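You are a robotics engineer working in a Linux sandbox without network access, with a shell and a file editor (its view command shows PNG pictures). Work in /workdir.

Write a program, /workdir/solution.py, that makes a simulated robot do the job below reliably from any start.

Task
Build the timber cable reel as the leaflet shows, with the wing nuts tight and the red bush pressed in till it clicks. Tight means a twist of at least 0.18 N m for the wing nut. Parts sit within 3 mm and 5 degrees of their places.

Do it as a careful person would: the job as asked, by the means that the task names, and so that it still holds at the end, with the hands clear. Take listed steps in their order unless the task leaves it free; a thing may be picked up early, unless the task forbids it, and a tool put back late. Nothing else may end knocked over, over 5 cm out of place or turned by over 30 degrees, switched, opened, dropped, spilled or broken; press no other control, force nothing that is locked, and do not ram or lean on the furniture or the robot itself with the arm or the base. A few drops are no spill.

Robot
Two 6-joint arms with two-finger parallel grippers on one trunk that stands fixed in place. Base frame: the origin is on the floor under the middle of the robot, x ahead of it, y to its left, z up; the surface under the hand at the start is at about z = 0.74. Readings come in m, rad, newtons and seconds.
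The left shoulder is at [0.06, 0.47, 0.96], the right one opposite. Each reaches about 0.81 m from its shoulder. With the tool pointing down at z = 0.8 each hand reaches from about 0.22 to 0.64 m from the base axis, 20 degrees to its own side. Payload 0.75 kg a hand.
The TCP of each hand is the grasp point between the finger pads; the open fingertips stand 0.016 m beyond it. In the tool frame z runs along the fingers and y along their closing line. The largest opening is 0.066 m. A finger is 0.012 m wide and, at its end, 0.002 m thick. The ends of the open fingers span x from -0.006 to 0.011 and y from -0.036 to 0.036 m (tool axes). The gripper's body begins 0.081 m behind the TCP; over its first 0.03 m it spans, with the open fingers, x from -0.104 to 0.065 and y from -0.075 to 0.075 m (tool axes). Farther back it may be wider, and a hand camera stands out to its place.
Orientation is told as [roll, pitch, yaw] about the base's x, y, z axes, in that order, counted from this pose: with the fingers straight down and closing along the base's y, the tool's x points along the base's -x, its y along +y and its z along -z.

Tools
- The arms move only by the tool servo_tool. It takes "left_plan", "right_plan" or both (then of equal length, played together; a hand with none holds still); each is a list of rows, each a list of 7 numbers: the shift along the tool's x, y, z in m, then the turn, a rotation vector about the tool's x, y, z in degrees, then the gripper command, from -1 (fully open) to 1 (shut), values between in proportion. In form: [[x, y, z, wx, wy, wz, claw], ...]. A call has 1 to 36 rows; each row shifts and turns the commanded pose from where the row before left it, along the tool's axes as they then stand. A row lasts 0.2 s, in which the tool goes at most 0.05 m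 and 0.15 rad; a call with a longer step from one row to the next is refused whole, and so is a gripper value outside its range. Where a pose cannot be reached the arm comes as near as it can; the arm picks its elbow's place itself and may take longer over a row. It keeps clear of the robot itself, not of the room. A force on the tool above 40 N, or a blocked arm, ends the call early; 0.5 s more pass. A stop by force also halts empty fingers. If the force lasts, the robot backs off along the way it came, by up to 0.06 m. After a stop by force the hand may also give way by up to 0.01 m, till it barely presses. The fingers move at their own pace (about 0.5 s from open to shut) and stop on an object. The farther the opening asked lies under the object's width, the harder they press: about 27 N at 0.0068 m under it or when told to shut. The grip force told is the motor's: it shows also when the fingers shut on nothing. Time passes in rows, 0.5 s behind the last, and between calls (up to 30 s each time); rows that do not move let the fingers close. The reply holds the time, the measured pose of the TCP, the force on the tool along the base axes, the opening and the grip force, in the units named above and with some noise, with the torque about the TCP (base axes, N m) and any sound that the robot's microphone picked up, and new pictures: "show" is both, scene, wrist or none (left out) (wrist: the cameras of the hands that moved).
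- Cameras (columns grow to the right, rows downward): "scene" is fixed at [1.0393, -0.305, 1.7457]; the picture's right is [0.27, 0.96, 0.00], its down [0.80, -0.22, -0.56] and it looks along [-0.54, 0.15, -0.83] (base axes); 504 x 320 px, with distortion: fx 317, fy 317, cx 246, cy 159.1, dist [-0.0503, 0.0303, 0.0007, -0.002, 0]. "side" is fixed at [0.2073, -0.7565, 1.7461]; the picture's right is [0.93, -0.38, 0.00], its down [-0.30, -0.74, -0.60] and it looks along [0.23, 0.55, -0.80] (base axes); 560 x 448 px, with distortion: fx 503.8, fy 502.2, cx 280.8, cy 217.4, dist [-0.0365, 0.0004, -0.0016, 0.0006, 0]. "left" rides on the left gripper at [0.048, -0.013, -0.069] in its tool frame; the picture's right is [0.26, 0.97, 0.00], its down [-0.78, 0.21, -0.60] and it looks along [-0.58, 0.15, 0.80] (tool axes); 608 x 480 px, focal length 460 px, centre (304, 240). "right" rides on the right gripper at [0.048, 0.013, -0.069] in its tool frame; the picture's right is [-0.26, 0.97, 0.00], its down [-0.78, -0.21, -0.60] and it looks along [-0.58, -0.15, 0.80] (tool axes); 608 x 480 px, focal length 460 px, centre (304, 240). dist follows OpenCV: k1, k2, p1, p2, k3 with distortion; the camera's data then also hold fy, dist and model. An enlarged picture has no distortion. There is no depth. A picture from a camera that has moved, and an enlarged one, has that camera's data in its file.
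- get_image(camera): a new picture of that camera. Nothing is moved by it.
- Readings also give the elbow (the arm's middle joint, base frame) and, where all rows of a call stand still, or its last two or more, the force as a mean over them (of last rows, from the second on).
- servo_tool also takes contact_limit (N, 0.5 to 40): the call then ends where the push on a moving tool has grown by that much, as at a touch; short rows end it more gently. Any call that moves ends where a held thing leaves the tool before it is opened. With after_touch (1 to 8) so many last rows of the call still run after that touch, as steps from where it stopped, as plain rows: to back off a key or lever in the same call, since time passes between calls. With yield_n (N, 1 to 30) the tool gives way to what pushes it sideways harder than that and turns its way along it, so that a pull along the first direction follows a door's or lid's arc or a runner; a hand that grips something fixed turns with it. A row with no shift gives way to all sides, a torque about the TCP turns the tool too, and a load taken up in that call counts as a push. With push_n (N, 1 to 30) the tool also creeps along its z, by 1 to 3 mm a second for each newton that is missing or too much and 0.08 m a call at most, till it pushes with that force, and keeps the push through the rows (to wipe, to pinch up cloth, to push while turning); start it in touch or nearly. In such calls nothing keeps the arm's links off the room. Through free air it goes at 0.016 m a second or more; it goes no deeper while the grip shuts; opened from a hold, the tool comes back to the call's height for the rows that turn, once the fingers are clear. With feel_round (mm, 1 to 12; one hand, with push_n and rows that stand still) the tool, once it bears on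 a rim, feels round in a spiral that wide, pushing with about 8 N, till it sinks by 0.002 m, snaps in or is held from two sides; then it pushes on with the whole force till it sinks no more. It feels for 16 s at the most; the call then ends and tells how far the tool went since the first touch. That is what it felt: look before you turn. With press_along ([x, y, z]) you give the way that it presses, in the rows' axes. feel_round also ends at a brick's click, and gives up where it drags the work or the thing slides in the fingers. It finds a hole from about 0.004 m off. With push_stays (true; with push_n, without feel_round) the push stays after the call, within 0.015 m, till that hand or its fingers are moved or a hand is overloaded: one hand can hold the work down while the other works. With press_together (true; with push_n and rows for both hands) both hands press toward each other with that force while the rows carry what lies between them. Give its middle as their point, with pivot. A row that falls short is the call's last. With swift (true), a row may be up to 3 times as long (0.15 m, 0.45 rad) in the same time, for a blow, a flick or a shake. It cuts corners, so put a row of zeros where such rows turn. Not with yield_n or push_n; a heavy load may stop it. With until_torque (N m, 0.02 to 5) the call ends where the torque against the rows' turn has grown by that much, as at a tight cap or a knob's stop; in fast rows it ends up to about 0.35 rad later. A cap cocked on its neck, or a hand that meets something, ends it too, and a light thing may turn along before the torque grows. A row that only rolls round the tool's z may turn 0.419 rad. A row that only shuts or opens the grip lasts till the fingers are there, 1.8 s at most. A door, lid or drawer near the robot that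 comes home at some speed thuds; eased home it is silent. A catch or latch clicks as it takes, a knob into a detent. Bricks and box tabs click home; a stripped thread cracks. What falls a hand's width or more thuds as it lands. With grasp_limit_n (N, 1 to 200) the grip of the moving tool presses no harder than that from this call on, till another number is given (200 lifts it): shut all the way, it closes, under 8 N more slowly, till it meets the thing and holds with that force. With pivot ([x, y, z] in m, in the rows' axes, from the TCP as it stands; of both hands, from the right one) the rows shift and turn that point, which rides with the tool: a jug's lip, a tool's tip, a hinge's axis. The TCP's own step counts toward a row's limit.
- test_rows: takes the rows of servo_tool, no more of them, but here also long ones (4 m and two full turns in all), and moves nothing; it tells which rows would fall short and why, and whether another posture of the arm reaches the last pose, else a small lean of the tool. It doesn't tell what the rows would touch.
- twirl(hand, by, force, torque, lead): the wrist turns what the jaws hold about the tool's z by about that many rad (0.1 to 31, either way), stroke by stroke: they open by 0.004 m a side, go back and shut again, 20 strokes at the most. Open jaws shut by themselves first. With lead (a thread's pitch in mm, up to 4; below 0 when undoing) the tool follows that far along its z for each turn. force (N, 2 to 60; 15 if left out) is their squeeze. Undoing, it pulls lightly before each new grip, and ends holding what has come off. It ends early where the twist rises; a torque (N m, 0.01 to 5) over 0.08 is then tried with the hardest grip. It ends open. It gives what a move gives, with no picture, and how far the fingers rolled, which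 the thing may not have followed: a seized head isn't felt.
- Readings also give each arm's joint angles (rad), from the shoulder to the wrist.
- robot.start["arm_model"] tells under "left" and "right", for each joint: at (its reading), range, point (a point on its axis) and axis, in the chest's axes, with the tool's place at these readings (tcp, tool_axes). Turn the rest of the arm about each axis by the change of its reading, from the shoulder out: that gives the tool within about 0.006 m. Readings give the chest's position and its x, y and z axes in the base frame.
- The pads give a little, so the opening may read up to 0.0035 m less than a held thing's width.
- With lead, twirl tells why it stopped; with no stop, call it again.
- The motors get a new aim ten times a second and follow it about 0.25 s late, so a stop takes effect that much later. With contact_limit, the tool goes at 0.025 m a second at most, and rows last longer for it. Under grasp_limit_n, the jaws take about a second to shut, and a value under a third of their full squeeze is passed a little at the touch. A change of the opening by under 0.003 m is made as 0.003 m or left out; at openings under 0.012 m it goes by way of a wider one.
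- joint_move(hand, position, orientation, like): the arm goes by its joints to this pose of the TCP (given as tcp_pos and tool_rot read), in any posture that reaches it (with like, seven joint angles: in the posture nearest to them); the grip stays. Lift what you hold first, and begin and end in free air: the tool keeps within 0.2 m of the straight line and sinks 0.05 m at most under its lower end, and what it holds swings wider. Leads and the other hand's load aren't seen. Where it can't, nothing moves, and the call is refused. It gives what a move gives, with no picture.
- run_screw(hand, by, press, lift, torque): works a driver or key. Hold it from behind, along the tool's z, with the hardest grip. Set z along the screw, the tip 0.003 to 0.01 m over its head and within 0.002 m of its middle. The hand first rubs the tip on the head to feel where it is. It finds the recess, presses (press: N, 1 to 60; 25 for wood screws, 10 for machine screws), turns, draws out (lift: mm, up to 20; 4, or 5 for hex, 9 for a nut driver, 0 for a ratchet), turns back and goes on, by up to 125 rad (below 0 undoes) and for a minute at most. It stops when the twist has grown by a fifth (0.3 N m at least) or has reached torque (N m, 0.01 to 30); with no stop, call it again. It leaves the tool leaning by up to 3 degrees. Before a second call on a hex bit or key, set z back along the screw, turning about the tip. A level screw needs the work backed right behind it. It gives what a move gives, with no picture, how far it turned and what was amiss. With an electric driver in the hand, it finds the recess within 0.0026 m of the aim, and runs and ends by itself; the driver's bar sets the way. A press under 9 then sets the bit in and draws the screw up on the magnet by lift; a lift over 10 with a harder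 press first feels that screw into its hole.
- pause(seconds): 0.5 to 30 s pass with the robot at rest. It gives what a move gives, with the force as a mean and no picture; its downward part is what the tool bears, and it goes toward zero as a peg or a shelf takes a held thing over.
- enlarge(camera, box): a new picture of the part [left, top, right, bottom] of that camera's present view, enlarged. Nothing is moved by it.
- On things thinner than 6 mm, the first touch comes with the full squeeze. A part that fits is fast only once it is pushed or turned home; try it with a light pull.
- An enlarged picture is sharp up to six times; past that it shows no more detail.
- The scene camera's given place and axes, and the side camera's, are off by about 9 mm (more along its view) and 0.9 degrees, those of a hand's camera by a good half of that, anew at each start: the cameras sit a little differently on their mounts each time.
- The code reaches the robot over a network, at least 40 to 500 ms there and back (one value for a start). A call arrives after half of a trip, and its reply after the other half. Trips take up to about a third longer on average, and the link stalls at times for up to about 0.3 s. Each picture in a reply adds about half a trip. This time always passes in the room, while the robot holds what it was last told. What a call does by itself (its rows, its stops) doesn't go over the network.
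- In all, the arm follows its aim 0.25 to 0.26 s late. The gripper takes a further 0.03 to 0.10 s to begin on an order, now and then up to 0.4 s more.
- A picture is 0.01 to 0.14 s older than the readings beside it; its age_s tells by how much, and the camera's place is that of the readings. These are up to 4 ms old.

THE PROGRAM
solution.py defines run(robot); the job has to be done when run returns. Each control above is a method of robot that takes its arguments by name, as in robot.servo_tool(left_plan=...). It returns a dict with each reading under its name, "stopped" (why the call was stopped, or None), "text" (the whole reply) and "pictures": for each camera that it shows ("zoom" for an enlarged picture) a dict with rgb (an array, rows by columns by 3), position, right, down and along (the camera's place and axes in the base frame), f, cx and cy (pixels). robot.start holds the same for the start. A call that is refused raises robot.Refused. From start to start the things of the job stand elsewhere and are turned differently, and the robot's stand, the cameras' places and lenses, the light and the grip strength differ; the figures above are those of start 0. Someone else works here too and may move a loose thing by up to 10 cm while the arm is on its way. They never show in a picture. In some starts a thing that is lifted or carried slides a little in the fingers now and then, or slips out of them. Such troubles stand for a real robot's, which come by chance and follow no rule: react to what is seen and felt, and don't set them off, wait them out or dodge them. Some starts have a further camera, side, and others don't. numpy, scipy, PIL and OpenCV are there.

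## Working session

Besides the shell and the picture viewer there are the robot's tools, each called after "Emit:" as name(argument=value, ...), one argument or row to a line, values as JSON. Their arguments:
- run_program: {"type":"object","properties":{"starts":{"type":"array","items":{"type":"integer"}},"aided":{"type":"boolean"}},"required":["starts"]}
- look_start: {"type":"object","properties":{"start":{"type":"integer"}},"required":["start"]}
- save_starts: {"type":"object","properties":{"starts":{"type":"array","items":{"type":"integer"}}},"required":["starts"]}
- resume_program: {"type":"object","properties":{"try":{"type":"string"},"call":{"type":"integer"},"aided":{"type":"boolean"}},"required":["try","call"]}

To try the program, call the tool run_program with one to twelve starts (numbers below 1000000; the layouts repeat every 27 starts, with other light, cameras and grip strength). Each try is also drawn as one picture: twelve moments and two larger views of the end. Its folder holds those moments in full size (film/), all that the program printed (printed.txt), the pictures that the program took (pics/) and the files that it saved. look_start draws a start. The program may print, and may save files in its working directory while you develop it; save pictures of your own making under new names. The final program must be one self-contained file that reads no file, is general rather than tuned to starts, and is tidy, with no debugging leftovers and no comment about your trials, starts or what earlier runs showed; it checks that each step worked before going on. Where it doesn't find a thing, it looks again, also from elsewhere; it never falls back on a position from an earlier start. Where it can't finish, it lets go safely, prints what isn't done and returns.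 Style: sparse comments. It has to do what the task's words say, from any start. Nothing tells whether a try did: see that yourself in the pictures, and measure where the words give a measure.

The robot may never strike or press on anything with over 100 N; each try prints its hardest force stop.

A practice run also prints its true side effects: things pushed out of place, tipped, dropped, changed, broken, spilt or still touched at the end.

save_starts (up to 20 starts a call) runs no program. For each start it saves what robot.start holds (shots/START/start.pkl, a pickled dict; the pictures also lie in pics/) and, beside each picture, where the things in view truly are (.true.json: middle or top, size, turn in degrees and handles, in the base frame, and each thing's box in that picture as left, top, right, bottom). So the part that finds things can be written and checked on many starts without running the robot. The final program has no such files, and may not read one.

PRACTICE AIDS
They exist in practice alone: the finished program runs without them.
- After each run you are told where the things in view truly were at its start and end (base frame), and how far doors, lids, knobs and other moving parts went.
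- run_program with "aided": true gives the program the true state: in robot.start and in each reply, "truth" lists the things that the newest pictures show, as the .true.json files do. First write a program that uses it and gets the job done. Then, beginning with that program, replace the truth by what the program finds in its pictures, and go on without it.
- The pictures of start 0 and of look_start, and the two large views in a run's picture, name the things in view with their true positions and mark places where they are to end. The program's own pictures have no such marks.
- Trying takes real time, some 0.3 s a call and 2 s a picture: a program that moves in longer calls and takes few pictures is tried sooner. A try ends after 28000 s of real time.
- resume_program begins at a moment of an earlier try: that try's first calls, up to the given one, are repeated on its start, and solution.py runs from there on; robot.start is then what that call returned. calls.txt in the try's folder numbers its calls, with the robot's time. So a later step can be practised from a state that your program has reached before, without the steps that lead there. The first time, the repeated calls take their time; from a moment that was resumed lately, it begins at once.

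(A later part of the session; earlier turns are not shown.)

```bash
cd /workdir; sed -n 1,620p solution.py
```

```text
"""Builds the timber cable reel: tube, eight staves, upper flange, washers, wing nuts, red bush."""
import contextlib
import copy
import functools
import itertools

import cv2
import numpy as np
from scipy.optimize import least_squares
from scipy.spatial import ConvexHull

cv2.setNumThreads(1)
MM = 0.001
DEG = np.pi / 180
BENCH = 0.74
X, Y, Z = np.eye(3)


class Trouble(Exception):
    """A step did not work out."""


# ---------------------------------------------------------------- poses

def unit(v):
    return v / (np.linalg.norm(v, axis=-1, keepdims=True) + 1e-12)


def norm(v):
    return float(np.linalg.norm(v))


def first(pair):
    return pair[0]


def wrap(a, period=2 * np.pi):
    return (a + period / 2) % period - period / 2


def heading(a):
    return np.array([np.cos(a), np.sin(a), 0.0])


def bearing(v):
    return float(np.arctan2(v[1], v[0]))


def rot(v):
    return cv2.Rodrigues(np.asarray(v, float))[0]


def rotvec(R):
    v = 0.5 * np.array([R[2, 1] - R[1, 2], R[0, 2] - R[2, 0], R[1, 0] - R[0, 1]])
    s, c = norm(v), (R[0, 0] + R[1, 1] + R[2, 2] - 1) / 2
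    if s < 1e-6:
        return v if c > 0 else cv2.Rodrigues(np.ascontiguousarray(R[:3, :3]))[0].ravel()
    return v * np.arctan2(s, c) / s


def swing(a, b):
    """The least rotation that takes direction a to direction b."""
    v = np.cross(a, b)
    return rot(unit(v) * np.arctan2(norm(v), a @ b))


def pose(p=(0, 0, 0), R=None):
    T = np.eye(4)
    T[:3, 3] = p
    if R is not None:
        T[:3, :3] = R
    return T


def flat(x, y, z, yaw=0.0):
    return pose((x, y, z), rot(Z * yaw))


def inv(T):
    return pose(-T[:3, :3].T @ T[:3, 3], T[:3, :3].T)


def put(T, P):
    return np.asarray(P, float) @ T[:3, :3].T + T[:3, 3]


def at(T):
    return T[:3, 3].copy()


def yaw_of(T):
    return bearing(T[:3, 0])


def lean_of(T):
    return float(np.arccos(np.clip(T[2, 2], -1, 1)))


def moved(T, v):
    return pose(v) @ T


def nudge(T, d):
    """T shifted by d[:3] and turned about its own origin by d[3:], both along the outer axes."""
    return pose(T[:3, 3] + d[:3], rot(d[3:]) @ T[:3, :3])


def gap(A, B):
    """The nudge that takes B to A."""
    return np.r_[A[:3, 3] - B[:3, 3], rotvec(A[:3, :3] @ B[:3, :3].T)]


def levelled(T):
    return pose(at(T), swing(T[:3, 2], Z) @ T[:3, :3])


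def skew(v):
    return np.array([[0, -v[2], v[1]], [v[2], 0, -v[0]], [-v[1], v[0], 0]])


def downward(yaw, pitch=0.0):
    """Tool axes with the camera looking toward yaw, the fingers leaning that way by pitch."""
    return rot(Z * yaw) @ rot(-Y * pitch) @ np.diag([-1.0, 1.0, -1.0])


# ---------------------------------------------------------------- arms

WRIST_TO_TOOL = np.array([[0.0, 0, 1], [0, 1, 0], [-1, 0, 0]])
OPENING, TIP, PAD = 66 * MM, 15.7 * MM, 4 * MM
# How far each joint gives under the arm's own weight and under a load, in rad per N m.
SAG, SOFTNESS = np.array([(0, 2.6, 2.2, 10, 4, 0), (0, 6, 8, 30, 18, 0)]) * 1e-3
# Half the band in which friction holds each joint against its command, in rad, and what each N m adds to it.
STICTION, DRAG = np.array([(2, 4.2, 5, 2.3, 3.4, 4), (0, 1.4, 0.8, 0, 0, 0)]) * 1e-3
PADS = np.array([PAD, 0, 0.01])
SHOULDER, ROLL = np.eye(6)[[1, 5]]
# How far off a joint ends once it has been moved.
SCATTER = np.array([1.2, 2.6, 1.8, 2.0, 2.0, 2.0]) * 1e-3


class Arm:
    """One arm: its kinematics, the error of its readings and its moves. Poses are true poses."""

    def __init__(self, robot, side):
        self.robot, self.side, self.reply = robot, side, robot.start
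        model = robot.start['arm_model'][side]
        joints = [0, 1, 3, 4, 5, 6]
        points = np.array(model['point'] + [model['tcp']])
        self.mirror = 1 if side == 'right' else -1
        self.signs = np.array([self.mirror, 1, 1, self.mirror, 1, self.mirror])
        self.base = points[1] + robot.start['chest position']
        self.links = [norm(points[b] - points[a]) for a, b in ((1, 3), (3, 5), (5, 7))]
        upper = points[3] - points[1]
        self.rest = np.arctan2(upper[2], upper[:2] @ unit(points[5, :2] - points[1, :2])) + model['at'][1]
        self.limits = np.array(model['range'])[joints]
        self.error = np.zeros(16)
        self.load = 0.0
        self.opening = OPENING
        self.doubt = 61
        self.looked = None
        self.parked = self.clicked = False
        self.part = self.grasp = self.held = None
        self.fumbles = 0
        self.read(robot.start)
        self.slack = self.droop(self.q)[0]
        self.lens = inv(self.chain(self.q)[0]) @ camera_pose(robot.start['pictures'][side])

    def chain(self, q):
        """Tool pose, joint axes and points on them, for the arm without errors."""
        turn = rot(Z * q[0])
        lift = self.rest - q[1]
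        elbow = self.base + turn @ np.array([np.cos(lift), 0, np.sin(lift)]) * self.links[0]
        fore = turn @ rot(Y * (q[1] + q[2] - np.pi / 2))
        wrist = elbow + fore[:, 0] * self.links[1]
        hand = fore @ rot(X * q[3]) @ rot(Y * q[4])
        T = pose(wrist + hand[:, 0] * self.links[2], hand @ rot(X * q[5]) @ WRIST_TO_TOOL)
        axes = np.array([Z, turn[:, 1], turn[:, 1], fore[:, 0], hand[:, 1], hand[:, 0]])
        return T, axes, np.array([self.base, self.base, elbow, wrist, wrist, wrist])

    def place_wrist(self, azimuth, out, up, pointing):
        """The first five joints for a wrist place and a finger direction, or None."""
        a, b, _ = self.links
        span = np.hypot(out, up)
        if not 0.12 < span < a + b - 1e-4:
            return None
        lift = np.arctan2(up, out) + np.arccos((a * a + span * span - b * b) / (2 * a * span))
        pitch = np.arctan2(up - a * np.sin(lift), out - a * np.cos(lift))
        d = (rot(Z * azimuth) @ rot(-Y * pitch)).T @ pointing
        shoulder = self.rest - lift
        return np.array([azimuth, shoulder, np.pi / 2 - shoulder - pitch,
                         np.arctan2(d[1], -d[2]), np.arccos(np.clip(d[0], -1, 1)), 0.0])

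    def unchain(self, T):
        w = at(T) - T[:3, 2] * self.links[2] - self.base
        q = self.place_wrist(bearing(w), np.hypot(w[0], w[1]), w[2], T[:3, 2])
        if q is not None:
            x = self.chain(q)[0][:3, :3].T @ T[:3, 0]
            q[5] = np.arctan2(x[1], x[0])
        return q

    def torques(self, q, load):
        """Gravity's torque on each joint, from rough link masses."""
        T, axes, points = self.chain(q)
        places = np.array([(points[1] + points[2]) / 2, (points[2] + points[3]) / 2, put(T, (0, 0, -0.115)), at(T)])
        weights = np.array([7.8, 6.9, 8.8, load]) * (np.arange(6)[:, None] <= [1, 2, 4, 4])
        arms = weights @ places - weights.sum(1)[:, None] * points
        return axes[:, 1] * arms[:, 0] - axes[:, 0] * arms[:, 1]

    def bend(self, q, load=None):
        """True joint angles less the read ones."""
        give = np.r_[0, self.error[12:16], 0]
        return self.error[:6] + give * (self.torques(q, self.load if load is None else load) - [0, 6, 3.5, 0, 0, 0])

    def droop(self, q):
        """How far off the joints the command lies that bears their load, and friction's band round it."""
        own, loaded = self.torques(q, 0), self.torques(q, self.load)
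        return -SAG * own - SOFTNESS * (loaded - own), STICTION + DRAG * np.abs(loaded)

    def true(self, q, load=None):
        return self.chain(q + self.bend(q, load))[0]

    def mount(self):
        return self.lens @ pose(self.error[6:9], rot(self.error[9:12]))

    def solve(self, T, spare=0.0):
        """Joint readings at which the tool truly is at T, or None."""
        aim = self.unchain(T)
        if aim is None:
            return None
        q = aim - self.bend(aim - self.bend(aim))
        room = np.minimum(q - self.limits[:, 0], self.limits[:, 1] - q)
        straight = np.pi / 2 - self.rest
        if room.min() < 0.08 + spare or q[2] < straight + 0.2 + spare or q[4] < 0.2 + spare or abs(q[3]) > 2.0:
            return None
        return q

    def read(self, reply):
        self.reply = reply
        angles = np.array(reply[self.side + '_joint angles'])[[0, 1, 3, 4, 5, 6]] * self.signs
        roll, pitch, yaw = reply[self.side + '_tool_rot']
        T = pose(reply[self.side + '_tcp_pos'], rot(Z * yaw) @ rot(Y * pitch) @ rot(X * roll) @ downward(0))
        q = self.unchain(T)
        self.q = q if q is not None and np.abs(q - angles).max() < 0.02 else angles

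    @property
    def tool(self):
        return self.true(self.q)

    @property
    def width(self):
        return self.reply[self.side + '_width']

    @property
    def twist(self):
        return self.reply[self.side + '_wrist_torque'][2]

    @property
    def lift(self):
        return self.reply[self.side + '_contact_force'][2]

    @property
    def borne(self):
        return self.lift > 7.5

    def send(self, rows, aim=None, **options):
        """Runs rows that take the joints' command to aim, or leave it. False if they ended early."""
        claw = float(np.clip(1 - 2 * self.opening / OPENING, -1, 1))
        rows = [[float(v) for v in row] + [claw] for row in rows]
        aim = self.q + self.slack if aim is None else aim
        self.parked = False
        self.read(self.robot.servo_tool(**{self.side + '_plan': rows}, **options))
        heard = self.reply['text'].partition('heard:')[2].partition('\n')[0]
        self.clicked |= 'snap' in heard or 'click' in heard
        stopped = self.reply['stopped'] or 'out of reach' in self.reply['text']
        self.slack = self.droop(self.q)[0] if stopped else aim - self.q
        return not stopped

    def follow(self, path, rest=0, show=None, bearing_on=False, lead=1, **options):
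        """Runs through joint readings, leading each joint by its sag and friction. False if it ended early."""
        path = list(path)
        while path:
            sag, band = self.droop(self.q)
            last, lag, rows = self.q, np.clip(self.slack - sag, -lead * band, lead * band), []
            T = self.chain(last + self.slack)[0]
            while path and len(rows) < 30:
                q = path.pop(0)
                sag, band = self.droop(q)
                lag = np.where(np.abs(q - last) > 4e-4, np.sign(q - last) * lead * band, lag)
                U = self.chain(q + sag + lag)[0]
                d = gap(inv(T) @ U, np.eye(4))
                count = int(max(norm(d[:3]) / 0.049, norm(d[3:]) / 0.148)) + 1
                rows += [np.r_[rot(-d[3:] * k / count) @ d[:3], d[3:] / DEG] / count for k in range(count)]
                T, last = U, q
            rows += [np.zeros(6)] * (0 if path else rest)
            if not self.send(rows, last + sag + lag, **options, **({'show': show} if show and not path else {})):
                return False
            if lead and not bearing_on and not self.borne:
                self.slack = np.clip(self.slack, sag - band, sag + band)
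        return True

    def arc(self, start, goal):
        """Joint readings from start to goal, with the wrist going round the shoulder."""
        ends = []
        for q in (start, goal):
            T, _, points = self.chain(q)
            w = points[3] - self.base
            ends.append(np.r_[q[0], w @ heading(q[0]), w[2], rot(-Z * q[0]) @ T[:3, 2], q[5] + q[3] * np.cos(q[4])])
        d = ends[1] - ends[0]
        shift = norm(at(self.chain(goal)[0]) - at(self.chain(start)[0]))
        path = []
        for t in eased(max(shift / 0.038, abs(d[0]) / 0.085, np.hypot(norm(d[3:6]), d[6] - d[0]) / 0.125))[:-1]:
            s = ends[0] + t * d
            pointing = unit(s[3:6])
            up = s[2] + self.links[2] * (s[5] - pointing[2])
            q = self.place_wrist(s[0], min(s[1], np.sqrt(0.603 ** 2 - up ** 2)), up, rot(Z * s[0]) @ pointing)
            q[5] = s[6] - q[3] * np.cos(q[4])
            path.append(np.clip(q, self.limits[:, 0] + 0.06, self.limits[:, 1] - 0.06))
        return path + [goal]

    def line(self, start, goal, step=0.025):
        """Joint readings along the straight way between two poses."""
        d = gap(goal, start)
        path = [self.solve(nudge(start, d * t), -0.06) for t in eased(max(norm(d[:3]) / step, norm(d[3:]) / 0.11))]
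        if any(q is None for q in path) or np.abs(np.diff(path + path[-1:], axis=0)).max() > 1.0:
            raise Trouble('the %s hand cannot go straight there' % self.side)
        return path

    def glide(self, goal, step=0.025, **options):
        return self.follow(self.line(self.tool, goal, step), **options)

    def raised(self, T, height):
        """T lifted to that height, and drawn in as far as the arm's reach asks."""
        inward = -heading(bearing(at(T) - self.base))
        for pull in np.arange(0, 0.2, 0.01):
            U = moved(T, Z * max(height - T[2, 3], 0) + inward * pull)
            if self.solve(U, -0.04) is not None:
                return U
        raise Trouble('the %s hand cannot rise there' % self.side)

    def rise(self, T, height):
        """Joint readings from T up to that height."""
        steps = eased((height - T[2, 3]) / 0.035) if height > T[2, 3] + 0.003 else []
        return [self.solve(self.raised(T, T[2, 3] + t * (height - T[2, 3])), -0.06) for t in steps]

    def across(self, start, goal):
        """Like arc, but by way of an upright hand where the wrist would pass through straight."""
        path = self.arc(start, goal)
        if min(q[4] for q in path) < min(start[4], goal[4], 0.3) - 0.03:
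            middle = self.chain(path[len(path) // 2])[0]
            upright = self.raised(pose(at(middle), swing(middle[:3, 2], -Z) @ middle[:3, :3]), 0)
            via = self.solve(upright, -0.06)
            path = self.arc(start, via) + self.arc(via, goal)
        return path

    def viewpoint(self, target, R, distance, row=120):
        """The pose with axes R that has the target in that picture row, so far from the camera."""
        return pose(target - R @ put(self.mount(), unit(np.array([0, (row - 240) / 460, 1])) * distance), R)

    def jacobian(self, q, point):
        _, axes, places = self.chain(q + self.bend(q))
        return np.vstack([np.cross(axes, put(self.true(q), point) - places).T, axes.T])

    def dipped(self, point, z):
        """The joints as they are, but with the shoulder turned till that point of the tool is at z."""
        q = self.q
        for _ in range(2):
            q = q + SHOULDER * (z - put(self.true(q), point)[2]) / self.jacobian(q, point)[2, 1]
        return q

    def settle(self, goal, point=PADS, within=0.7 * MM, upright=None, tries=6):
        """Moves as few joints as will do, till that point of the tool is at its goal; gives how far off it ends.

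        Without upright, the point is only lined up, so that the shoulder alone will lower it to the goal."""
        weights, off = 1 / np.array([within, within, upright or 1, 0.02, 0.02, 0.025]), np.inf
        for attempt in range(tries + 1):
            q = self.q if upright else self.dipped(point, put(goal, point)[2])
            miss = weights * gap(goal @ pose(point), self.true(q) @ pose(point))
            off, before = (miss / weights)[:3], off
            stuck = off[2] < 1 * MM and norm(off) > max(4 * MM, 2.5 * norm(off - before))
            if norm(miss) < 1 + 0.1 * attempt or attempt == tries or attempt and (self.borne or stuck):
                return norm(off)
            J = self.jacobian(q, point)
            J = (J if upright else J - np.outer(J[:, 1], J[2] / J[2, 1])) * weights[:, None]
            choices = []
            for moving in itertools.product((0, 1), repeat=6):
                step = np.linalg.solve((J * moving).T @ (J * moving) + 300 * np.eye(6), (J * moving).T @ miss)
                choices.append((norm(miss - J @ step) ** 2 + norm(J * moving * SCATTER) ** 2, step))
            step = min(choices[1:], key=first)[1]
            if not upright and put(self.true(self.q + step), point)[2] < put(goal, point)[2] + 1.5 * MM:
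                step -= SHOULDER * 0.006
            self.follow([self.q + step])

    def poise(self, goal, point, height):
        """The pose from which the shoulder alone lowers that point of the tool by height to its goal."""
        q = self.solve(goal, -0.06)
        if q is None:
            raise Trouble('the %s hand does not reach there' % self.side)
        return self.true(q + SHOULDER * height / self.jacobian(q, point)[2, 1])

    def line_up(self, goal, point, **options):
        """Brings that point of the tool to just above its goal."""
        above = self.poise(goal, point, 6 * MM)
        self.follow(self.line(self.tool, moved(above, Z * 5 * MM), 0.012) + [self.solve(above, -0.06)])
        return self.settle(goal, point, **options)

    def dip(self, point, z, beyond, step=4 * MM):
        """Lowers that point to z by the shoulder alone, and gives its height once it is there or borne."""
        start = self.q
        for extra in np.arange(0, beyond + 1e-6, step):
            aim = self.dipped(point, z - extra)
            self.follow([start + SHOULDER * (aim - start)], bearing_on=True)
            height = put(self.tool, point)[2]
            if height < z + 1.5 * MM:
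                break
        return height

    def borne_down(self, q, beyond):
        """The joints led past q by that much, so that the tool pushes straight down."""
        lever = self.jacobian(q, np.zeros(3))[2]
        push = np.array([0, lever[1], 0.6 * lever[2], 0, 0, 0])
        return q - push * beyond / (push @ lever)

    def press(self, goal, beyond, step=0.008):
        """Goes to the goal and bears down; gives how far above the goal the tool stays."""
        path = self.line(self.tool, goal, step)
        self.follow(path + [self.borne_down(path[-1], beyond)], bearing_on=True)
        return self.tool[2, 3] - goal[2, 3]

    def touch_down(self, goal, within):
        """Lines up over the goal and goes down to it and on, till something bears the tool."""
        self.line_up(goal, PADS, within=within, tries=3)
        start, last, level = self.q, np.inf, put(goal, PADS)[2]
        for beyond in np.arange(2, 20, 3.5) * MM:
            self.follow([start + SHOULDER * (self.dipped(PADS, level - beyond) - start)], bearing_on=True)
            height = put(self.tool, PADS)[2] - level
            borne = self.borne and (height < 1.5 * MM or last < np.inf)
            if height + beyond > 2 * MM and (borne or height > last - 1.3 * MM):
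                break
            last = height

    def roll(self, angle, pace=0.4, **options):
        """Turns the last joint alone, by pace a row. False if it ended early."""
        count = int(abs(angle) / pace) + 1
        return self.send([ROLL * angle / DEG / count] * count, self.q + self.slack + ROLL * angle, **options)

    def grip(self, opening):
        """Sets the fingers, with any push taken off the arm."""
        self.opening = opening
        self.follow([self.q], rest=2, lead=0)

    def keep_hold(self):
        """Takes the opening as it is now for that of the hold."""
        self.grasp = copy.copy(self.grasp)
        self.grasp.width = self.width + 1 * MM

    def look(self):
        """A picture taken at rest."""
        if self.side not in self.reply['pictures'] or self.looked is self.reply:
            self.send([np.zeros(6)], show='wrist')
        self.looked = self.reply
        return View(self.reply['pictures'][self.side], self)


def eased(rows):
    """Shares of a way that takes that many rows at full pace, with a gentle start and end."""
    n = int(rows + 1.7) if rows > 0.3 else 1
    pace = np.minimum(np.minimum(np.arange(n) + 1, n - np.arange(n) - 0.3) / 2, 1)
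    return np.cumsum(pace) / pace.sum()


def camera_pose(picture):
    u, _, v = np.linalg.svd(np.stack([picture['right'], picture['down'], picture['along']], 1))
    return pose(picture['position'], u @ v)


# ---------------------------------------------------------------- seeing

class Shape:
    """A part as edge samples, round sides and convex solids, in its own frame."""

    def __init__(self, step):
        self.step, self.points, self.along = step, np.zeros((0, 3)), np.zeros((0, 3))
        self.facing, self.rounds, self.solids, self.hulls = np.zeros((0, 3)), [], [], []

    def add(self, points, along, facing=None):
        """With facing (outward, upward), the samples show only from that side."""
        self.points, self.along = np.vstack([self.points, points]), np.vstack([self.along, along])
        self.facing = np.vstack([self.facing, facing[0] * np.cross(along, Z) + facing[1] * Z if facing else 0 * along])
        return self

    def line(self, a, b, step=None, facing=None):
        a, b = np.array(a, float), np.array(b, float)
        n = int(norm(b - a) / (step or self.step)) + 1
        return self.add(a + (b - a) * ((np.arange(n) + 0.5) / n)[:, None], np.tile(unit(b - a), (n, 1)), facing)

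    def loop(self, corners, step=None, facing=None):
        for a, b in zip(corners, np.roll(corners, -1, 0)):
            self.line(a, b, step, facing)
        return self

    def ring(self, r, z, centre=(0, 0, 0), step=None, facing=None):
        points = polygon(r, z, max(10, int(2 * np.pi * r / (step or self.step))))
        return self.add(points + centre, unit(np.cross(Z, points)), facing)

    def solid(self, corners):
        planes = np.unique(np.round(ConvexHull(corners).equations, 7), axis=0)
        middle = np.mean(corners, axis=0)
        self.solids.append((planes, middle, np.linalg.norm(corners - middle, axis=1).max()))
        return self.bulk(corners)

    def bulk(self, corners):
        """A convex piece that is in the hand's way but hides no edges."""
        self.hulls.append(np.asarray(corners))
        return self

    def drum(self, r, low, high, centre=(0, 0, 0), sides=True):
        if sides:
            self.rounds.append((r, low, high, np.array(centre, float)))
        return self.solid(cylinder(r, low, high) + centre)

    def edges(self, eye):
        """The samples that the part itself does not hide from eye."""
        front = ((eye - self.points) * self.facing).sum(1) >= 0
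        points, along = [self.points[front]], [self.along[front]]
        for r, low, high, centre in self.rounds:
            span = norm((eye - centre)[:2])
            if span > 1.2 * r:
                n = int((high - low) / self.step) + 2
                heights = np.outer(low + (high - low) * (np.arange(n) + 0.5) / n, Z)
                for side in (-1, 1):
                    points.append(centre + r * heading(bearing(eye - centre) + side * np.arccos(r / span)) + heights)
                    along.append(np.tile(Z, (n, 1)))
        points, along = np.vstack(points), np.vstack(along)
        seen = ~self.hides(eye, points, -0.15 * MM)
        return points[seen], along[seen]

    def hides(self, eye, points, margin):
        hidden, rays = np.zeros(len(points), bool), points - eye
        directions = unit(rays)
        for planes, middle, radius in self.solids:
            near = np.flatnonzero((directions @ (middle - eye)) ** 2 > norm(middle - eye) ** 2 - (radius + 0.003) ** 2)
            if len(near):
                slope = rays[near] @ planes[:, :3].T + 1e-12
                t = (margin - planes[:, 3] - planes[:, :3] @ eye) / slope
                enter, leave = np.where(slope < 0, t, 0).max(1), np.where(slope > 0, t, 1).min(1)
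                hidden[near] |= enter < np.minimum(leave, 1)
        return hidden


def polygon(r, z, n, phase=0.0):
    a = phase + np.arange(n) * 2 * np.pi / n
    return np.stack([r * np.cos(a), r * np.sin(a), np.full(n, z)], 1)


def cylinder(r, low, high):
    return np.vstack([polygon(r, z, 24 if r < 0.05 else 48) for z in (low, high)])


def box(xs, ys, zs):
    return np.array([(x, y, z) for x in xs for y in ys for z in zs]) * MM


def sample(image, uv):
    flat_uv = np.asarray(uv, np.float32).reshape(-1, 2)
    n = len(flat_uv)
    grid = np.vstack([flat_uv, np.zeros((1024 - n % 1024, 2), np.float32)]).reshape(-1, 1024, 2)
    values = cv2.remap(image, grid, None, cv2.INTER_LINEAR, borderMode=cv2.BORDER_REPLICATE)
    return values.reshape((-1,) + image.shape[2:])[:n].reshape(np.shape(uv)[:-1] + image.shape[2:])


def blur(image, sigma):
    return cv2.GaussianBlur(image.astype(np.float32), (0, 0), sigma)


class View:
    """A picture with the pose of its camera."""

    def __init__(self, picture, arm=None):
        self.rgb, self.f, self.arm, self.wide = picture['rgb'], picture['f'], arm, False
        self.centre = np.array([picture['cx'], picture['cy']]) - 0.5
        self.size = np.array(self.rgb.shape[1::-1])
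        self.open, self.grains, self.hues = self.inside(), {}, {}
        if arm is None:
            self.camera = camera_pose(picture)
            K = np.array([[self.f, 0, self.centre[0]], [0, self.f, self.centre[1]], [0, 0, 1]])
            lens = K.copy()
            lens[1, 1] = picture.get('fy', self.f)
            self.rgb = cv2.undistort(self.rgb, lens, np.array(picture.get('dist', np.zeros(5))), None, K)
        else:
            self.q, self.load, self.width = arm.q, arm.load, arm.width
            self.refresh()

    def inside(self):
        return np.pad(np.ones(self.size[::-1] - 6, np.float32), 3)

    def soft(self):
        return blur(np.sqrt(self.rgb.astype(np.float32)), 0.7)

    def shed(self):
        """Frees the memory of what can be worked out again."""
        vars(self).pop('soft', None)
        self.grains, self.hues = {}, {}

    def refresh(self):
        """Places the camera by the arm's newest calibration, and masks the fingers."""
        self.tool = self.arm.true(self.q, self.load)
        self.camera = self.tool @ self.arm.mount()
        mask = np.zeros(self.rgb.shape[:2], np.uint8)
        for corners in fingers(FINGER_SHADE, self.width):
            cv2.fillConvexPoly(mask, cv2.convexHull(self.project(put(self.tool, corners)).astype(np.int32)), 1)
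        self.open = self.inside() * (1 - cv2.dilate(mask, np.ones((self.arm.doubt,) * 2, np.uint8)))

    @property
    def eye(self):
        return at(self.camera)

    def project(self, points):
        p = (points - self.eye) @ self.camera[:3, :3]
        return p[..., :2] / np.maximum(p[..., 2:], 0.004) * self.f + self.centre
```

```bash
cd /workdir; awk 'length>130 {print FILENAME": "FNR": "$0}' src/[a-w]_*.py | grep -v -E ':\s+(log|snap|rep)\('; sed -n 1,260p src/g_hands.py
```

```text
src/g_hands.py: 395:         awkward = (25 * np.maximum(0.035 - depth_in(bare) + depth_in(~bare), 0) + 6 * np.maximum(0.1 - depth_in(heights < 0.06), 0)
src/h_survey.py: 157:                 blockers = sum(np.linalg.norm(path - part.middle, axis=1).min() < 0.165 for part in small if part.kind is not STAVE)
src/i_job.py: 388:         found = find_parts([view], kind, kind.rests, self.supports(kind, place), (place[:2] - span, place[:2] + span), self.things())


# ---------------------------------------------------------------- handling

BACK = pose((0, 0, -45 * MM))
TURNS = np.arange(0, 360, 15) * DEG
RAKES, RAKE_GAP = fan(map(heading, np.arange(0, 360, 10) * DEG), (0, -15, 15, -30, 30, -42, 42, -47, 47)), 6 * MM
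# Costs and poses of a sweeping stave, from the place on the bench under the foot of its flat face.
SWEEPS = [(lean + 15 * abs(aside) + 100 * height, pose((0, aside, height), rot(-Y * lean)) @ pose(X * 8.5 * MM))
          for lean in (0, 0.2, 0.35, 0.5) for aside in (0, -0.012, 0.012) for height in (5 * MM, 8 * MM)]
UPPER_SEAT = flat(0, 0, DECK - PLY)
DECK_SHAPE = upper_flange().shape
for rod in RODS:
    rod_end(DECK_SHAPE, rod, PLY + 4 * MM, ROD_TOP - DECK + PLY)


class Lost(Trouble):
    """A part is not where it was thought to be."""

    def __init__(self, part, place, how='was lost from sight'):
        super().__init__('the %s %s' % (part.kind.name, how))
        self.part, self.place = part, place


class Moved(Trouble):
    """The reel is not where it was thought to be."""

    def __init__(self):
        super().__init__('the reel was lost from sight')


def placings(spots, rest):
    """Costs and poses in which to let a part go at those spots; on the reel, only parts that stand."""
    return [(cost + more, flat(*spot, yaw) @ T) for cost, spot in spots for yaw in TURNS for more, T in rest.releases
            if spot[2] < BENCH + PLY or lean_of(rest.T) < 0.1]


class Workplace:
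    """What stands on the bench, and the moves of the hands among it."""

    def __init__(self, robot):
        self.robot = robot
        self.right, self.left = self.arms = [Arm(robot, 'right'), Arm(robot, 'left')]
        self.bench, self.top, self.reel = Bench(), None, None
        self.ground = np.where(CELLS[..., 0] < 0.62, 0.16, 0.36).astype(np.float32)
        self.loose, self.built, self.views = [], [], []
        self.misses = self.searches = self.sweeps = 0
        self.dice = np.random.default_rng(0)

    @property
    def decked(self):
        return any(kind is UPPER for kind, _ in self.built)

    def things(self, without=None):
        loose = [(part.kind.shape, part.T) for part in self.loose if part is not without and part is not self.right.part]
        return loose + [(kind.shape, self.reel @ seat) for kind, seat in self.built]

    def heights(self, without=None):
        reel = [] if self.reel is None else [(LOWER, self.reel)]
        return np.maximum(self.ground, paint(reel + self.things(without)))

    def final_heights(self, without=None):
        """The heights once the upper flange is on and the reel has slid about a little."""
        things = [(part.kind.shape, part.T) for part in self.loose if part is not without and part.kind in SMALL]
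        deck = grown(paint([(DECK_SHAPE, self.reel @ UPPER_SEAT)]), 0.024)
        return np.max([self.ground, paint(things), deck], axis=0)

    def access(self, arm, room, T, opening):
        """What it costs the arm to work at T; infinite where it cannot."""
        q = arm.solve(T, -0.035)
        if q is None:
            return np.inf
        cost = (np.arccos(np.clip(-T[2, 2], -1, 1)) ** 2 + 3 * max(0.55 - q[4], 0) + max(abs(q[3]) - 1.2, 0)
                + 0.02 * q[5] ** 2 + 4 * max(abs(q[5]) - 2.4, 0) + 3 * max(2.05 - arm.rest - q[2], 0)
                + 30 * max(q[1] + 0.1 - arm.limits[1, 1], 0) + room.cost(T, opening))
        if cost == np.inf or any(arm.solve(U, -0.035) is None for U in (T @ BACK, moved(T, Z * 0.035))):
            return np.inf
        if any(meets_trunk(arm.chain(q)[0] @ back, opening, 4 * MM) for back in (np.eye(4), BACK)):
            return np.inf
        return cost if room.cost(T @ BACK, opening) < np.inf else np.inf

    def route(self, arm, goal, margin):
        """Joint readings that take the hand, and what it holds, over everything to the goal; or None."""
        room, start, end = Room(self.heights(arm.part)), arm.tool, arm.solve(goal, -0.06)
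        cargo = np.zeros((1, 3)) if arm.part is None else put(arm.held, arm.part.kind.skin)
        opening = max(arm.width, arm.opening)

        def clearance(q, margin):
            T = arm.true(q)
            return room.over(np.vstack(hand_at(T, opening) + (put(T, cargo),)), margin)

        for height in [] if end is None else min(start[2, 3], goal[2, 3]) + np.arange(0, 0.33, 0.025):
            with contextlib.suppress(Trouble):
                up, down = arm.rise(start, height), arm.rise(goal, height)
                middle = arm.across(up[-1] if up else arm.q, down[-1] if down else end)
                drawn_in = [(q, min(clearance(foot, 2), 0)) for foot, path in ((arm.q, up), (end, down)) for q in path
                            if norm((at(arm.true(q)) - at(arm.true(foot)))[:2]) > 5 * MM]
                if all(clearance(q, margin) > 0.8 * margin * MM for q in [up[-1] if up else arm.q] + middle):
                    if all(clearance(q, 2) > least for q, least in drawn_in) and not any(
                            meets_trunk(arm.chain(q)[0], opening, margin * MM / 2) for q in middle[:-1]):
                        return up + middle + down[-2::-1] + [end] * bool(down)

    def go(self, arm, goal, beside=False, **options):
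        if not beside:
            self.park(self.left if arm is self.right else self.right)
        for _ in range(2):
            path = self.route(arm, goal, 20) or self.route(arm, goal, 10)
            if path is None:
                raise Trouble('the %s hand finds no free way' % arm.side)
            if arm.follow(path, **options):
                return
            self.check_hold(arm)
            if arm.reply['stopped']:
                break
        raise Trouble('the %s arm was stopped on its way' % arm.side)

    def park(self, arm):
        if not arm.parked:
            self.go(arm, pose((0.2, -0.62 * arm.mirror, 1.03), downward(0.0)), beside=True)
            arm.parked = True

    def view_of(self, arm, target, distance, turn=0.0, lean=-0.3, **options):
        """A picture of the target from about that far above it, or None if the arm cannot get one."""
        room, choices = Room(self.heights(arm.part) + 0.03), []
        for yaw, pitch in itertools.product((0, 0.5, -0.5, 1.1, -1.1), np.arange(-0.4, 0.9, 0.2)):
            T = arm.viewpoint(target, downward(bearing(target - arm.base) + turn + yaw, pitch), distance, 150)
            if arm.solve(T, 0.03) is not None and room.cost(T, OPENING) == 0:
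                choices.append((abs(yaw) * 0.4 + abs(pitch - lean), T))
        if not choices:
            return None
        arm.opening = OPENING if arm.part is None else 0
        self.go(arm, min(choices, key=first)[1], rest=1, show='wrist', **options)
        return arm.look()

    def see(self, view, part, reach=10 * MM, least=0.5):
        """The part's pose as this picture has it, or None."""
        kind, others = part.kind, self.things(part)
        guess = best_pose([view], kind.shape, part.variants(), square(reach, max(1.2 * MM, reach / 10)), 3, others)[1]
        guess = best_pose([view], kind.shape, [guess], square(reach / 8, reach / 24), 2, others)[1]
        tilt = 0.008 if part.rest is kind.rests[0] else 0.1
        spread = [5 * MM, 5 * MM, 5 * MM, tilt, tilt, 0.01 if kind.is_round and tilt < 0.01 else 0.15]
        towards = unit(view.eye - part.middle)
        fits = [Fit([view], kind.shape, moved(guess, towards * d * MM), spread, (9, 5, 3, 2), others, pivot=kind.middle)
                for d in (0, -5, 5)]
        fit = max(fits, key=lambda fit: fit.share)
        log('  see', kind.name, round(fit.share, 2), fit.seen, gap(fit.T, part.T) * 1e3)
        snap('see', view, [(kind.shape, fit.T)], others)
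        if fit.share > least and fit.seen > 25:
            return ranged(fit.T, part.T, kind.grasps[0].contact, view.eye, np.array([1, 1, 1.2 * MM]))

    def see_reel(self, view, held=(), reach=6 * MM):
        """The reel's pose as this picture has it, or None."""
        shape, seat = (DECK_SHAPE, UPPER_SEAT) if self.decked else (LOWER, np.eye(4))
        others = [thing for thing in self.things(view.arm.part) if thing[0] is not UPPER.shape or not self.decked]
        others += list(held)
        guess = best_pose([view], shape, [self.reel @ seat], square(reach, max(1.5 * MM, reach / 12)), 3, others)[1]
        fits = [Fit([view], shape, T, [4 * MM, 4 * MM, 3 * MM, 0.006, 0.006, 0.03], (8, 5, 3, 2), others, pivot=Z * PLY)
                for T in (guess, self.reel @ seat)]
        fit = max(fits, key=lambda fit: fit.share)
        log('  reel', round(fit.share, 2), fit.seen, gap(fit.T, self.reel @ seat) * 1e3)
        snap('reel', view, [(shape, fit.T)] + list(held), others)
        unmoved = fit.seen > 40 and norm(at(fit.T) - at(self.reel @ seat)) < 3 * MM
        return fit.T @ inv(seat) if fit.share > (0.55 if unmoved else 0.68) and fit.seen > 15 else None

    def see_held(self, arm, view):
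        """Finds how the part lies in the fingers: as it was taken, slid down or turned."""
        self.check_hold(arm)
        kind, contact, axes = arm.part.kind, arm.grasp.contact, view.tool[:3, :3]
        shape, known, closing = kind.close_up, view.tool @ arm.held, axes[:, 1]
        down, expected = unit(np.cross(closing, np.cross(closing, Z))), max(len(view.edges(shape, known)[0]), 16)
        spread = np.array([2 * MM, 0.8 * MM, 3 * MM, 0.012, 0.012, 0.015])
        spread[3::2] += 0.1 * np.abs(arm.held[::2, 2]) * (kind is NUT)

        def best_fit(starts, play):
            fits = [Fit([view], shape, T, spread + np.eye(6)[4] * play, (12, 7, 4, 2.5), axes=axes, pivot=contact, blunt=2)
                    for T in starts]
            return max(((fit.share * min(1.2 * fit.seen / expected, 1), fit.T) for fit in fits), key=first)

        slides = np.array([down * s + axes[:, 0] * x for s in np.arange(0, 20, 1.5) for x in (-1.5, 0, 1.5)]) * MM
        straight = best_fit([known, best_pose([view], shape, [known], slides, 4)[1]], 0)
        turns = [nudge(known @ pose(contact), np.r_[0, 0, 0, closing * a * DEG]) @ pose(-contact)
                 for a in np.r_[-24:-4:4, -4:4:2, 4:25:4]]
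        turns = [best_pose([view], shape, [T], square(15 * MM, 1.5 * MM) @ axes[:, [0, 2, 1]].T, 4) for T in turns]
        turned = best_fit([T for _, T in [straight] + sorted(turns, key=first)[-3:]], 0.03)
        score, found = turned if turned[0] > straight[0] + (0.16 if kind is not NUT else 0.08) else straight
        slid = (put(found, contact) - put(known, contact)) @ down
        prior, upright = moved(known, down * slid * (slid > 3 * MM)), abs(gap(found, known)[3:] @ closing) < 0.075
        if upright:
            found = Fit([view], shape, found, spread, (5, 3), axes=axes, prior=prior, pivot=contact, blunt=6).T
        found = ranged(found, prior, contact, view.eye, np.array([1.5, 1, 2.5]) * MM, axes)
        log('  held', [round(straight[0], 2), round(turned[0], 2)], expected, gap(inv(view.tool) @ found @ pose(contact), arm.held @ pose(contact)) * 1e3)
        snap('held', view, [(shape, found)], (), arm)
        if score > (0.4 if upright else 0.58):
            arm.held = inv(view.tool) @ found
            if kind is STAVE:
                # The flat pads square it up, so a slant seen across them is mostly an error of sight.
                slant = (arm.held[:3, :3] @ arm.grasp.T[:3, 1])[2]
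                turn = X * (np.clip(0.55 * slant, -0.007, 0.007) - slant)
                arm.held = nudge(arm.held @ pose(contact), np.r_[0, 0, 0, turn]) @ pose(-contact)
        return kind.shape, view.tool @ arm.held

    def check_hold(self, arm):
        if arm.part is not None and not -5 * MM < arm.width - arm.grasp.width < 2 * MM:
            part, place = arm.part, at(arm.tool)
            log('  width', arm.width)
            if arm.width > 2 * MM:
                arm.keep_hold()
                raise Trouble('the %s sits badly in the fingers' % part.kind.name)
            arm.part, arm.load = None, 0.0
            raise Lost(part, place, 'slipped out of the fingers')

    def hold_on(self, arm, room, part, seen, grasp):
        """The tool's pose for that grasp, and whether the fingertips then stand on the part's support."""
        rolled = rotvec(seen[:3, :3] @ part.seated(seen, part.support)[:3, :3].T)
        for share in (0.4, 0.7, 1):
            goal = nudge(seen @ pose(grasp.contact), np.r_[0, 0, 0, -share * rolled]) @ pose(-grasp.contact) @ grasp.T
            if all(arm.solve(goal @ pose(-Z * back), -0.05) is not None for back in (0, 0.025)):
                if room.over(hand_at(goal, arm.opening)[1], 6) > 0:
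                    break
        tips = put(goal, np.vstack(fingers(FINGER, arm.opening)))
        lowest = tips[tips[:, 2].argmin()]
        floor = BENCH + self.heights(part)[cell_of(lowest)] + put(seen, part.kind.middle)[2] - part.middle[2]
        flush = lowest[2] < floor + 4 * MM
        return moved(goal, Z * (floor - lowest[2]) * flush), flush

    def pick(self, arm, part, grasp):
        kind, room, tool = part.kind, Room(self.heights(part)), part.T @ grasp.T
        log('pick', arm.side, kind.name, at(part.T) * 1e3, 'tilt', round(grasp.tilt / DEG), 'q', arm.solve(part.T @ grasp.T))
        part.failed.append(grasp)
        wider = [min(grasp.opening + more * MM, OPENING) for more in (8, 4)]
        arm.opening = next((opening for opening in wider if room.over(hand_at(tool, opening)[0], 6) > -0.4 * MM
                            and room.cost(tool, opening) + room.cost(tool @ BACK, opening) < np.inf), grasp.opening)
        self.go(arm, tool @ BACK, rest=1, show='wrist')
        seen = self.see(arm.look(), part)
        seen = self.see(arm.look(), part, 25 * MM) if seen is None else seen
        if seen is None:
            raise Lost(part, part.middle)
        goal, flush = self.hold_on(arm, room, part, seen, grasp)
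        part.T = part.seated(seen, part.support)
        crowded = norm(at(part.T @ grasp.T) - at(tool)) > 8 * MM and room.cost(part.T @ grasp.T, arm.opening) == np.inf
        if crowded or room.over(hand_at(goal, arm.opening)[1], 2) < -10 * MM:
            raise Trouble('the %s has moved to where this hold has no room' % kind.name)
        skin_at = put(inv(goal) @ seen, kind.skin)
        nearest = skin_at[np.abs(skin_at[:, 0] - PAD) < 12 * MM, 2].min(initial=TIP)
        before = goal @ pose(-Z * np.clip(TIP - nearest + 3 * MM, 11 * MM, 25 * MM))
        arm.glide(before, 0.018)
        if arm.reply['stopped'] or arm.settle(before, within=2 * MM, upright=3.5 * MM, tries=2) > 15 * MM:
            raise Trouble('the hand is held up on its way to the %s' % kind.name)
        if flush:
            arm.touch_down(goal, 1.2 * MM)
        else:
            arm.glide(goal, 0.01)
            arm.settle(goal, within=1.3 * MM, upright=min(1.2 * MM + kind.radius / 40, 2.5 * MM), tries=4)
        miss = gap(arm.tool, goal)
        if norm(miss[:3]) > 5 * MM:
            raise Trouble('the fingers do not get round the %s' % kind.name)
        arm.opening = 0
        if arm.lift > 18 or not arm.send([np.zeros(6)] * 2):
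            arm.grip(0)
        contact = put(inv(arm.tool) @ seen, grasp.contact) * (1, 0, 1)
```

```bash
cd /workdir; sed -n 260,490p src/g_hands.py
```

```text
        contact = put(inv(arm.tool) @ seen, grasp.contact) * (1, 0, 1)
        R = (inv(arm.tool) @ seen)[:3, :3]
        R = R if kind is NUT else swing(R @ grasp.T[:3, 1], Y) @ R
        arm.part, arm.grasp, arm.held, arm.fumbles = part, grasp, pose(contact - R @ grasp.contact, R), 0
        log('  grip', round(arm.width * 1e3, 1), arm.reply[arm.side + '_grasp_force'], miss * 1e3, flush, round(norm(at(before) - at(goal)) * 1e3))
        if not -grasp.give - 0.3 * MM * (len(part.failed) - 1) < arm.width - grasp.width < 1.7 * MM:
            if not (grasp.slantwise and 2.5 * MM < arm.width < grasp.width):
                arm.part = None
                raise Trouble('the fingers missed the %s' % kind.name)
            arm.keep_hold()
        lifted = arm.raised(arm.tool, arm.tool[2, 3] + 0.03)
        arm.load = kind.weight
        arm.glide(lifted, 0.012)
        self.check_hold(arm)

    def let_go(self, arm, room=6 * MM):
        """Opens the fingers and draws them back; gives the pose that the part had."""
        T, start = arm.tool @ arm.held, arm.tool
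        arm.load = 0.0
        arm.grip(min(arm.grasp.width + 2 * room, OPENING))
        arm.part = None
        arm.glide(arm.raised(start @ BACK, 0), 0.015)
        return T

    def resting(self, arm, room, goal):
        """The tool's pose that rests the held part at the goal, raised where the fingertips reach lower."""
        tool = goal @ inv(arm.held)
        return moved(tool, Z * np.clip(-room.over(hand_at(tool, arm.grasp.opening)[0], 2), 0, 5 * MM))

    def set_down(self, arm, goal, rest):
        part, room = arm.part, Room(self.heights(arm.part))
        log('set', arm.side, at(goal) * 1e3, 'q', arm.solve(goal @ inv(arm.held)))
        self.go(arm, arm.raised(moved(goal @ inv(arm.held), Z * 0.03), 0), rest=1, show='wrist')
        self.see_held(arm, arm.look())
        tool = self.resting(arm, room, goal)
        if room.over(np.vstack(hand_at(tool, arm.width)), 2) < -2 * MM:
            raise Trouble('the %s has turned in the fingers' % part.kind.name)
        arm.touch_down(tool, 3 * MM)
        self.check_hold(arm)
        part.rest, part.failed = rest, []
        part.T = part.seated(self.let_go(arm), part.kind.lowest(goal))

    def spots(self, part, arms, taken=None, on_deck=True):
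        """Free places for the part within reach of those arms, with their costs."""
        heights, radius = self.heights(part), part.rest.extent if part.kind is not TUBE else 0.013
        if part.kind in SMALL and taken is None:
            heights = np.maximum(heights, self.final_heights(part))
        allowed = self.top & (True if taken is None else ~taken)
        on_board = allowed & (np.abs(heights - BOARD_TOP) < 0.5 * MM) & (part.kind in SMALL)
        free, levels = np.maximum(depth_in(allowed & (heights == 0)), depth_in(on_board)), on_board * BOARD_TOP
        cost = 25 * np.maximum(radius + 0.035 - free, 0) + 6 * np.maximum(0.1 - depth_in(heights < 0.06), 0)
        cost[free < radius + 0.008] = np.inf
        if on_deck and self.decked and part.kind in (WASHER, NUT):
            deck = (np.abs(distance_to(at(self.reel)) - 0.099) < CELL) & (grown(heights, 0.028) < DECK + 3 * MM)
            cost[deck], levels[deck] = 0, DECK
        rank = cost + 8 * np.maximum(0.28 - CELLS[..., 0], 0) + 30 * np.maximum(0.26 - CELLS[..., 0], 0)
        for arm in arms:
            span = distance_to(arm.base)
            rank += (10 if arm is self.right else 5) * np.maximum(span - 0.5, 0) + 5 * np.maximum(0.4 - span, 0)
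            rank[span > 0.75] = np.inf
        found = []
        while len(found) < 16 and rank.min() < np.inf:
            best = np.unravel_index(rank.argmin(), rank.shape)
            found.append((float(cost[best] + rank[best]) / 2, np.r_[CELLS[best], BENCH + levels[best]]))
            rank[distance_to(CELLS[best]) < 0.03] = np.inf
        return found

    def takes(self, arm, room, part, grasps):
        costs = [(self.access(arm, room, part.T @ grasp.T, grasp.opening) + grasp.cost + 2 * part.failed.count(grasp), grasp)
                 for grasp in grasps]
        return sorted((pair for pair in costs if pair[0] < np.inf), key=first)

    def best_move(self, arm, room, part, grasps, goals, leaning=1.65, opening=None, onward=None):
        """The cost, grasp and goal of the easiest way to take the part to one of the (cost, pose) goals."""
        choices, later = [], {}
        for cost, grasp in self.takes(arm, room, part, grasps):
            for k, (more, goal) in enumerate(goals):
                tilt = np.arccos(np.clip(-goal[2, :3] @ grasp.T[:3, 2], -1, 1))
                choices += [(cost + more + tilt ** 2, cost + more, grasp, goal, k)] * bool(tilt < leaning)
        best = np.inf, None, None
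        for least, cost, grasp, goal, k in sorted(choices, key=first)[:8000]:
            if least > best[0] - 0.25 or len(later) > 24 and best[0] < 6:
                break
            if least + later.get(k, 0) < best[0]:
                cost += self.access(arm, room, goal @ grasp.T, opening or grasp.opening)
                if cost < best[0] and onward and k not in later:
                    later[k] = onward(goal)
                if cost + later.get(k, 0) < best[0]:
                    best = cost + later.get(k, 0), grasp, goal
        return best

    def plan_shift(self, part, use=None, taken=None):
        """The best way to move the part off the taken cells, or else to where its use costs least."""
        # Each time that there was no way, the hand is let a little closer to things.
        kind, room, plans = part.kind, Room(np.maximum(self.heights(part) - 3 * MM * part.doubts, 0)), []
        steep = [grasp for grasp in kind.grasps if grasp.tilt < 1.1]

        def onward(rest, goal):
            there = Part(kind, goal, rest)
            there.T = there.seated(goal, kind.lowest(goal))
            if rest is part.rest and norm(there.middle - part.middle) < 0.02 and norm(gap(there.T, part.T)[3:]) < 0.5:
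                return np.inf
            cost = use(room, there)[0] if use and rest is kind.rests[0] else np.inf
            if cost < 3:
                return 0.8 * cost
            arms = [self.right] if rest is kind.rests[0] and taken is None else self.arms
            again = min([cost for arm in arms for cost, _ in self.takes(arm, room, there, steep)] + [np.inf])
            return 0.8 * min(cost, again + (3 + part.hops) * bool(use and rest is kind.rests[0]))

        for arm in self.arms:
            if norm((part.middle - arm.base)[:2]) < 0.8:
                spots = self.spots(part, {arm, self.right} if taken is None else {arm}, taken)
                for rest in part.rests():
                    extra = (rest is not kind.rests[0]) * (2.5 + part.hops) + 0.6 * (arm is self.left)
                    goals = [(cost + extra, goal) for cost, goal in placings(spots, rest)]
                    cost, grasp, goal = self.best_move(arm, room, part, kind.grasps, goals,
                                                       onward=functools.partial(onward, rest))
                    plans += [(cost, arm, grasp, goal, rest)] * bool(cost < np.inf)
        log('shift', part.kind.name, [(plan[1].side, round(float(plan[0]), 2)) for plan in plans])
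        return min(plans, key=first)[1:] if plans else None

    def shift(self, part, use=None, taken=None):
        """Moves the part to a better place. False if there is no way to."""
        plan = self.plan_shift(part, use, taken)
        if plan:
            arm, grasp, goal, rest = plan
            self.pick(arm, part, grasp)
            self.set_down(arm, goal, rest)
            part.hops += 1
        return bool(plan)

    def ways_out(self, part):
        """Costs and shifts by which the part can slide to where it is easier to take."""
        heights, points = self.heights(part), put(part.T, part.kind.skin)
        bare, span = self.top & (heights == 0), np.min([distance_to(arm.base) for arm in self.arms], axis=0)
        awkward = (25 * np.maximum(0.035 - depth_in(bare) + depth_in(~bare), 0) + 6 * np.maximum(0.1 - depth_in(heights < 0.06), 0)
                   + 25 * np.maximum(0.25 - CELLS[..., 0], 0) + 25 * np.maximum(span - 0.55, 0))
        ways, here = [], cell_of(points)
        for angle in np.arange(0, 360, 15) * DEG:
            for length in np.arange(5, 71, 5) * MM:
                there = cell_of(points + heading(angle) * length)
                buried = [np.mean(points[:, 2] < BENCH + heights[cells] - 3 * MM) for cells in (here, there)]
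                if buried[1] > buried[0] + 0.08 or points[:, 2].min() > BENCH + heights[there].min() + 0.025:
                    break
                ways += [(float(np.mean(awkward[there] - awkward[here])), heading(angle) * length)] * bool(length > 0.018)
        return ways

    def plan_rake(self, part):
        """The arm, its pose with the fingertips on the part, and the shift that draws the part out; or None."""
        room, presses = Room(self.heights(part)), []
        for arm, (cost, point), (closing, pointing, tilt) in itertools.product(self.arms, part.tops(), RAKES):
            R = np.stack([np.cross(closing, pointing), closing, pointing], 1)
            T = pose(point - R @ (PAD + 1.3 * np.sign(tilt) * HALF_TIP, 0, TIP - 6 * MM * bool(tilt)), R)
            cost += self.access(arm, room, T, RAKE_GAP) + self.dice.uniform(0, 0.3)
            presses += [(cost, arm, T)] * bool(cost < np.inf and room.cost(T @ BACK, 0.04) < np.inf)
        plans = [(0.3 * cost + more + self.dice.uniform(0, 0.1), arm, T, way)
                 for (cost, arm, T), (more, way) in itertools.product(sorted(presses, key=first)[:200], self.ways_out(part))]
        for _, arm, T, way in sorted(plans, key=first)[:6000]:
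            if all(self.access(arm, room, moved(T, way * share), RAKE_GAP) < np.inf for share in (1, 0.66, 0.33)):
                log('rake', arm.side, part.kind.name, at(T) * 1e3, T[:3, 2], way * 1e3, round(_, 2))
                return arm, T, way

    def rake(self, part):
        """Slides a part that cannot be taken, with the fingertips pressed on it; gives where to, or None."""
        plan = self.plan_rake(part)
        if plan:
            arm, tool, way = plan
            arm.opening = 0.04
            self.go(arm, tool @ BACK, rest=1, show='wrist')
            seen = self.see(arm.look(), part)
            off = np.zeros(3) if seen is None else put(seen, part.kind.middle) - part.middle
            arm.grip(RAKE_GAP)
            arm.touch_down(moved(tool, off), 1.5 * MM)
            path = arm.line(arm.tool, moved(arm.tool, way), 0.006)
            arm.follow([arm.borne_down(q, 6 * MM) for q in path], bearing_on=True)
            rep('raked', arm)
            arm.glide(arm.raised(arm.tool, arm.tool[2, 3] + 0.035), 0.012)
            return part.middle + 0.8 * way

    def too_far(self, part):
        return part.kind in SMALL and min(norm((part.middle - arm.base)[:2]) for arm in self.arms) > 0.7

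    def plan_sweep(self, part, stave):
        """The arm, its grasp, the stave's pose behind the part and the shift that sweeps the part in; or None."""
        room, passing, plans = Room(self.heights(stave)), Room(self.heights(part)), []
        takes = [(cost, arm, grasp) for arm in self.arms for cost, grasp in self.takes(arm, room, stave, STAVE.grasps)]
        for (more, way), (extra, foot) in itertools.product(self.ways_out(part), SWEEPS):
            behind = np.max((part.middle - put(part.T, part.kind.skin)) @ unit(way)) + 7 * MM
            start = flat(*part.middle[:2], part.support, bearing(-way)) @ pose(X * behind) @ foot
            poses = [moved(start, (way + unit(way) * 0.01) * share) for share in (0, 0.33, 0.66, 1)]
            if more < 0 and all(passing.over(put(T, STAVE.skin), 6) > 0 for T in poses):
                plans += [(more + extra + 0.2 * cost, arm, grasp, poses) for cost, arm, grasp in takes]
        for _, arm, grasp, poses in sorted(plans, key=first):
            if all(self.access(arm, room, T @ grasp.T, grasp.width) < 3.5 for T in poses):
                log('sweep', arm.side, at(poses[0]) * 1e3, round(lean_of(poses[0]), 2), (at(poses[-1]) - at(poses[0])) * 1e3, round(_, 2), round(grasp.tilt / DEG), grasp.width)
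                return arm, grasp, poses[0], at(poses[-1]) - at(poses[0])

    def sweep_in(self, part, stave):
        """Sweeps a part nearer with the foot of a stave, which stays in the hand; gives where to, or None."""
        plan = self.plan_sweep(part, stave)
        if plan:
            arm, grasp, start, way = plan
            self.sweeps += 1
            self.pick(arm, stave, grasp)
            self.go(arm, arm.raised(moved(start @ inv(arm.held), Z * 0.03), 0), rest=1, show='wrist')
            self.see_held(arm, arm.look())
            tool = start @ inv(arm.held)
            arm.glide(tool, 0.01)
            arm.settle(tool, at(arm.held), within=3 * MM, upright=2 * MM, tries=3)
            arm.glide(moved(tool, way), 0.006)
            rep('swept', arm)
            arm.glide(arm.raised(moved(tool, 0.9 * way), tool[2, 3] + 0.03), 0.012)
            return part.middle + 0.85 * way

    def effort(self, part, heights):
        room = Room(heights)
        return min([cost for arm in self.arms for cost, _ in self.takes(arm, room, part, part.kind.grasps)] + [9])

    def free_hemmed_in(self):
        """Moves a small part that the finished reel would make hard to get at. False if there is none."""
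        for part in self.loose:
            waits = self.too_far(part) and self.placed(STAVE)
            if part.kind in SMALL and part.begun is None and part.hops + len(part.failed) < 3 and not waits:
                later = self.effort(part, self.final_heights(part))
                if later > 2.2 and self.effort(part, self.heights(part)) < later - 1 and self.shift(part):
                    return True
        return False
```

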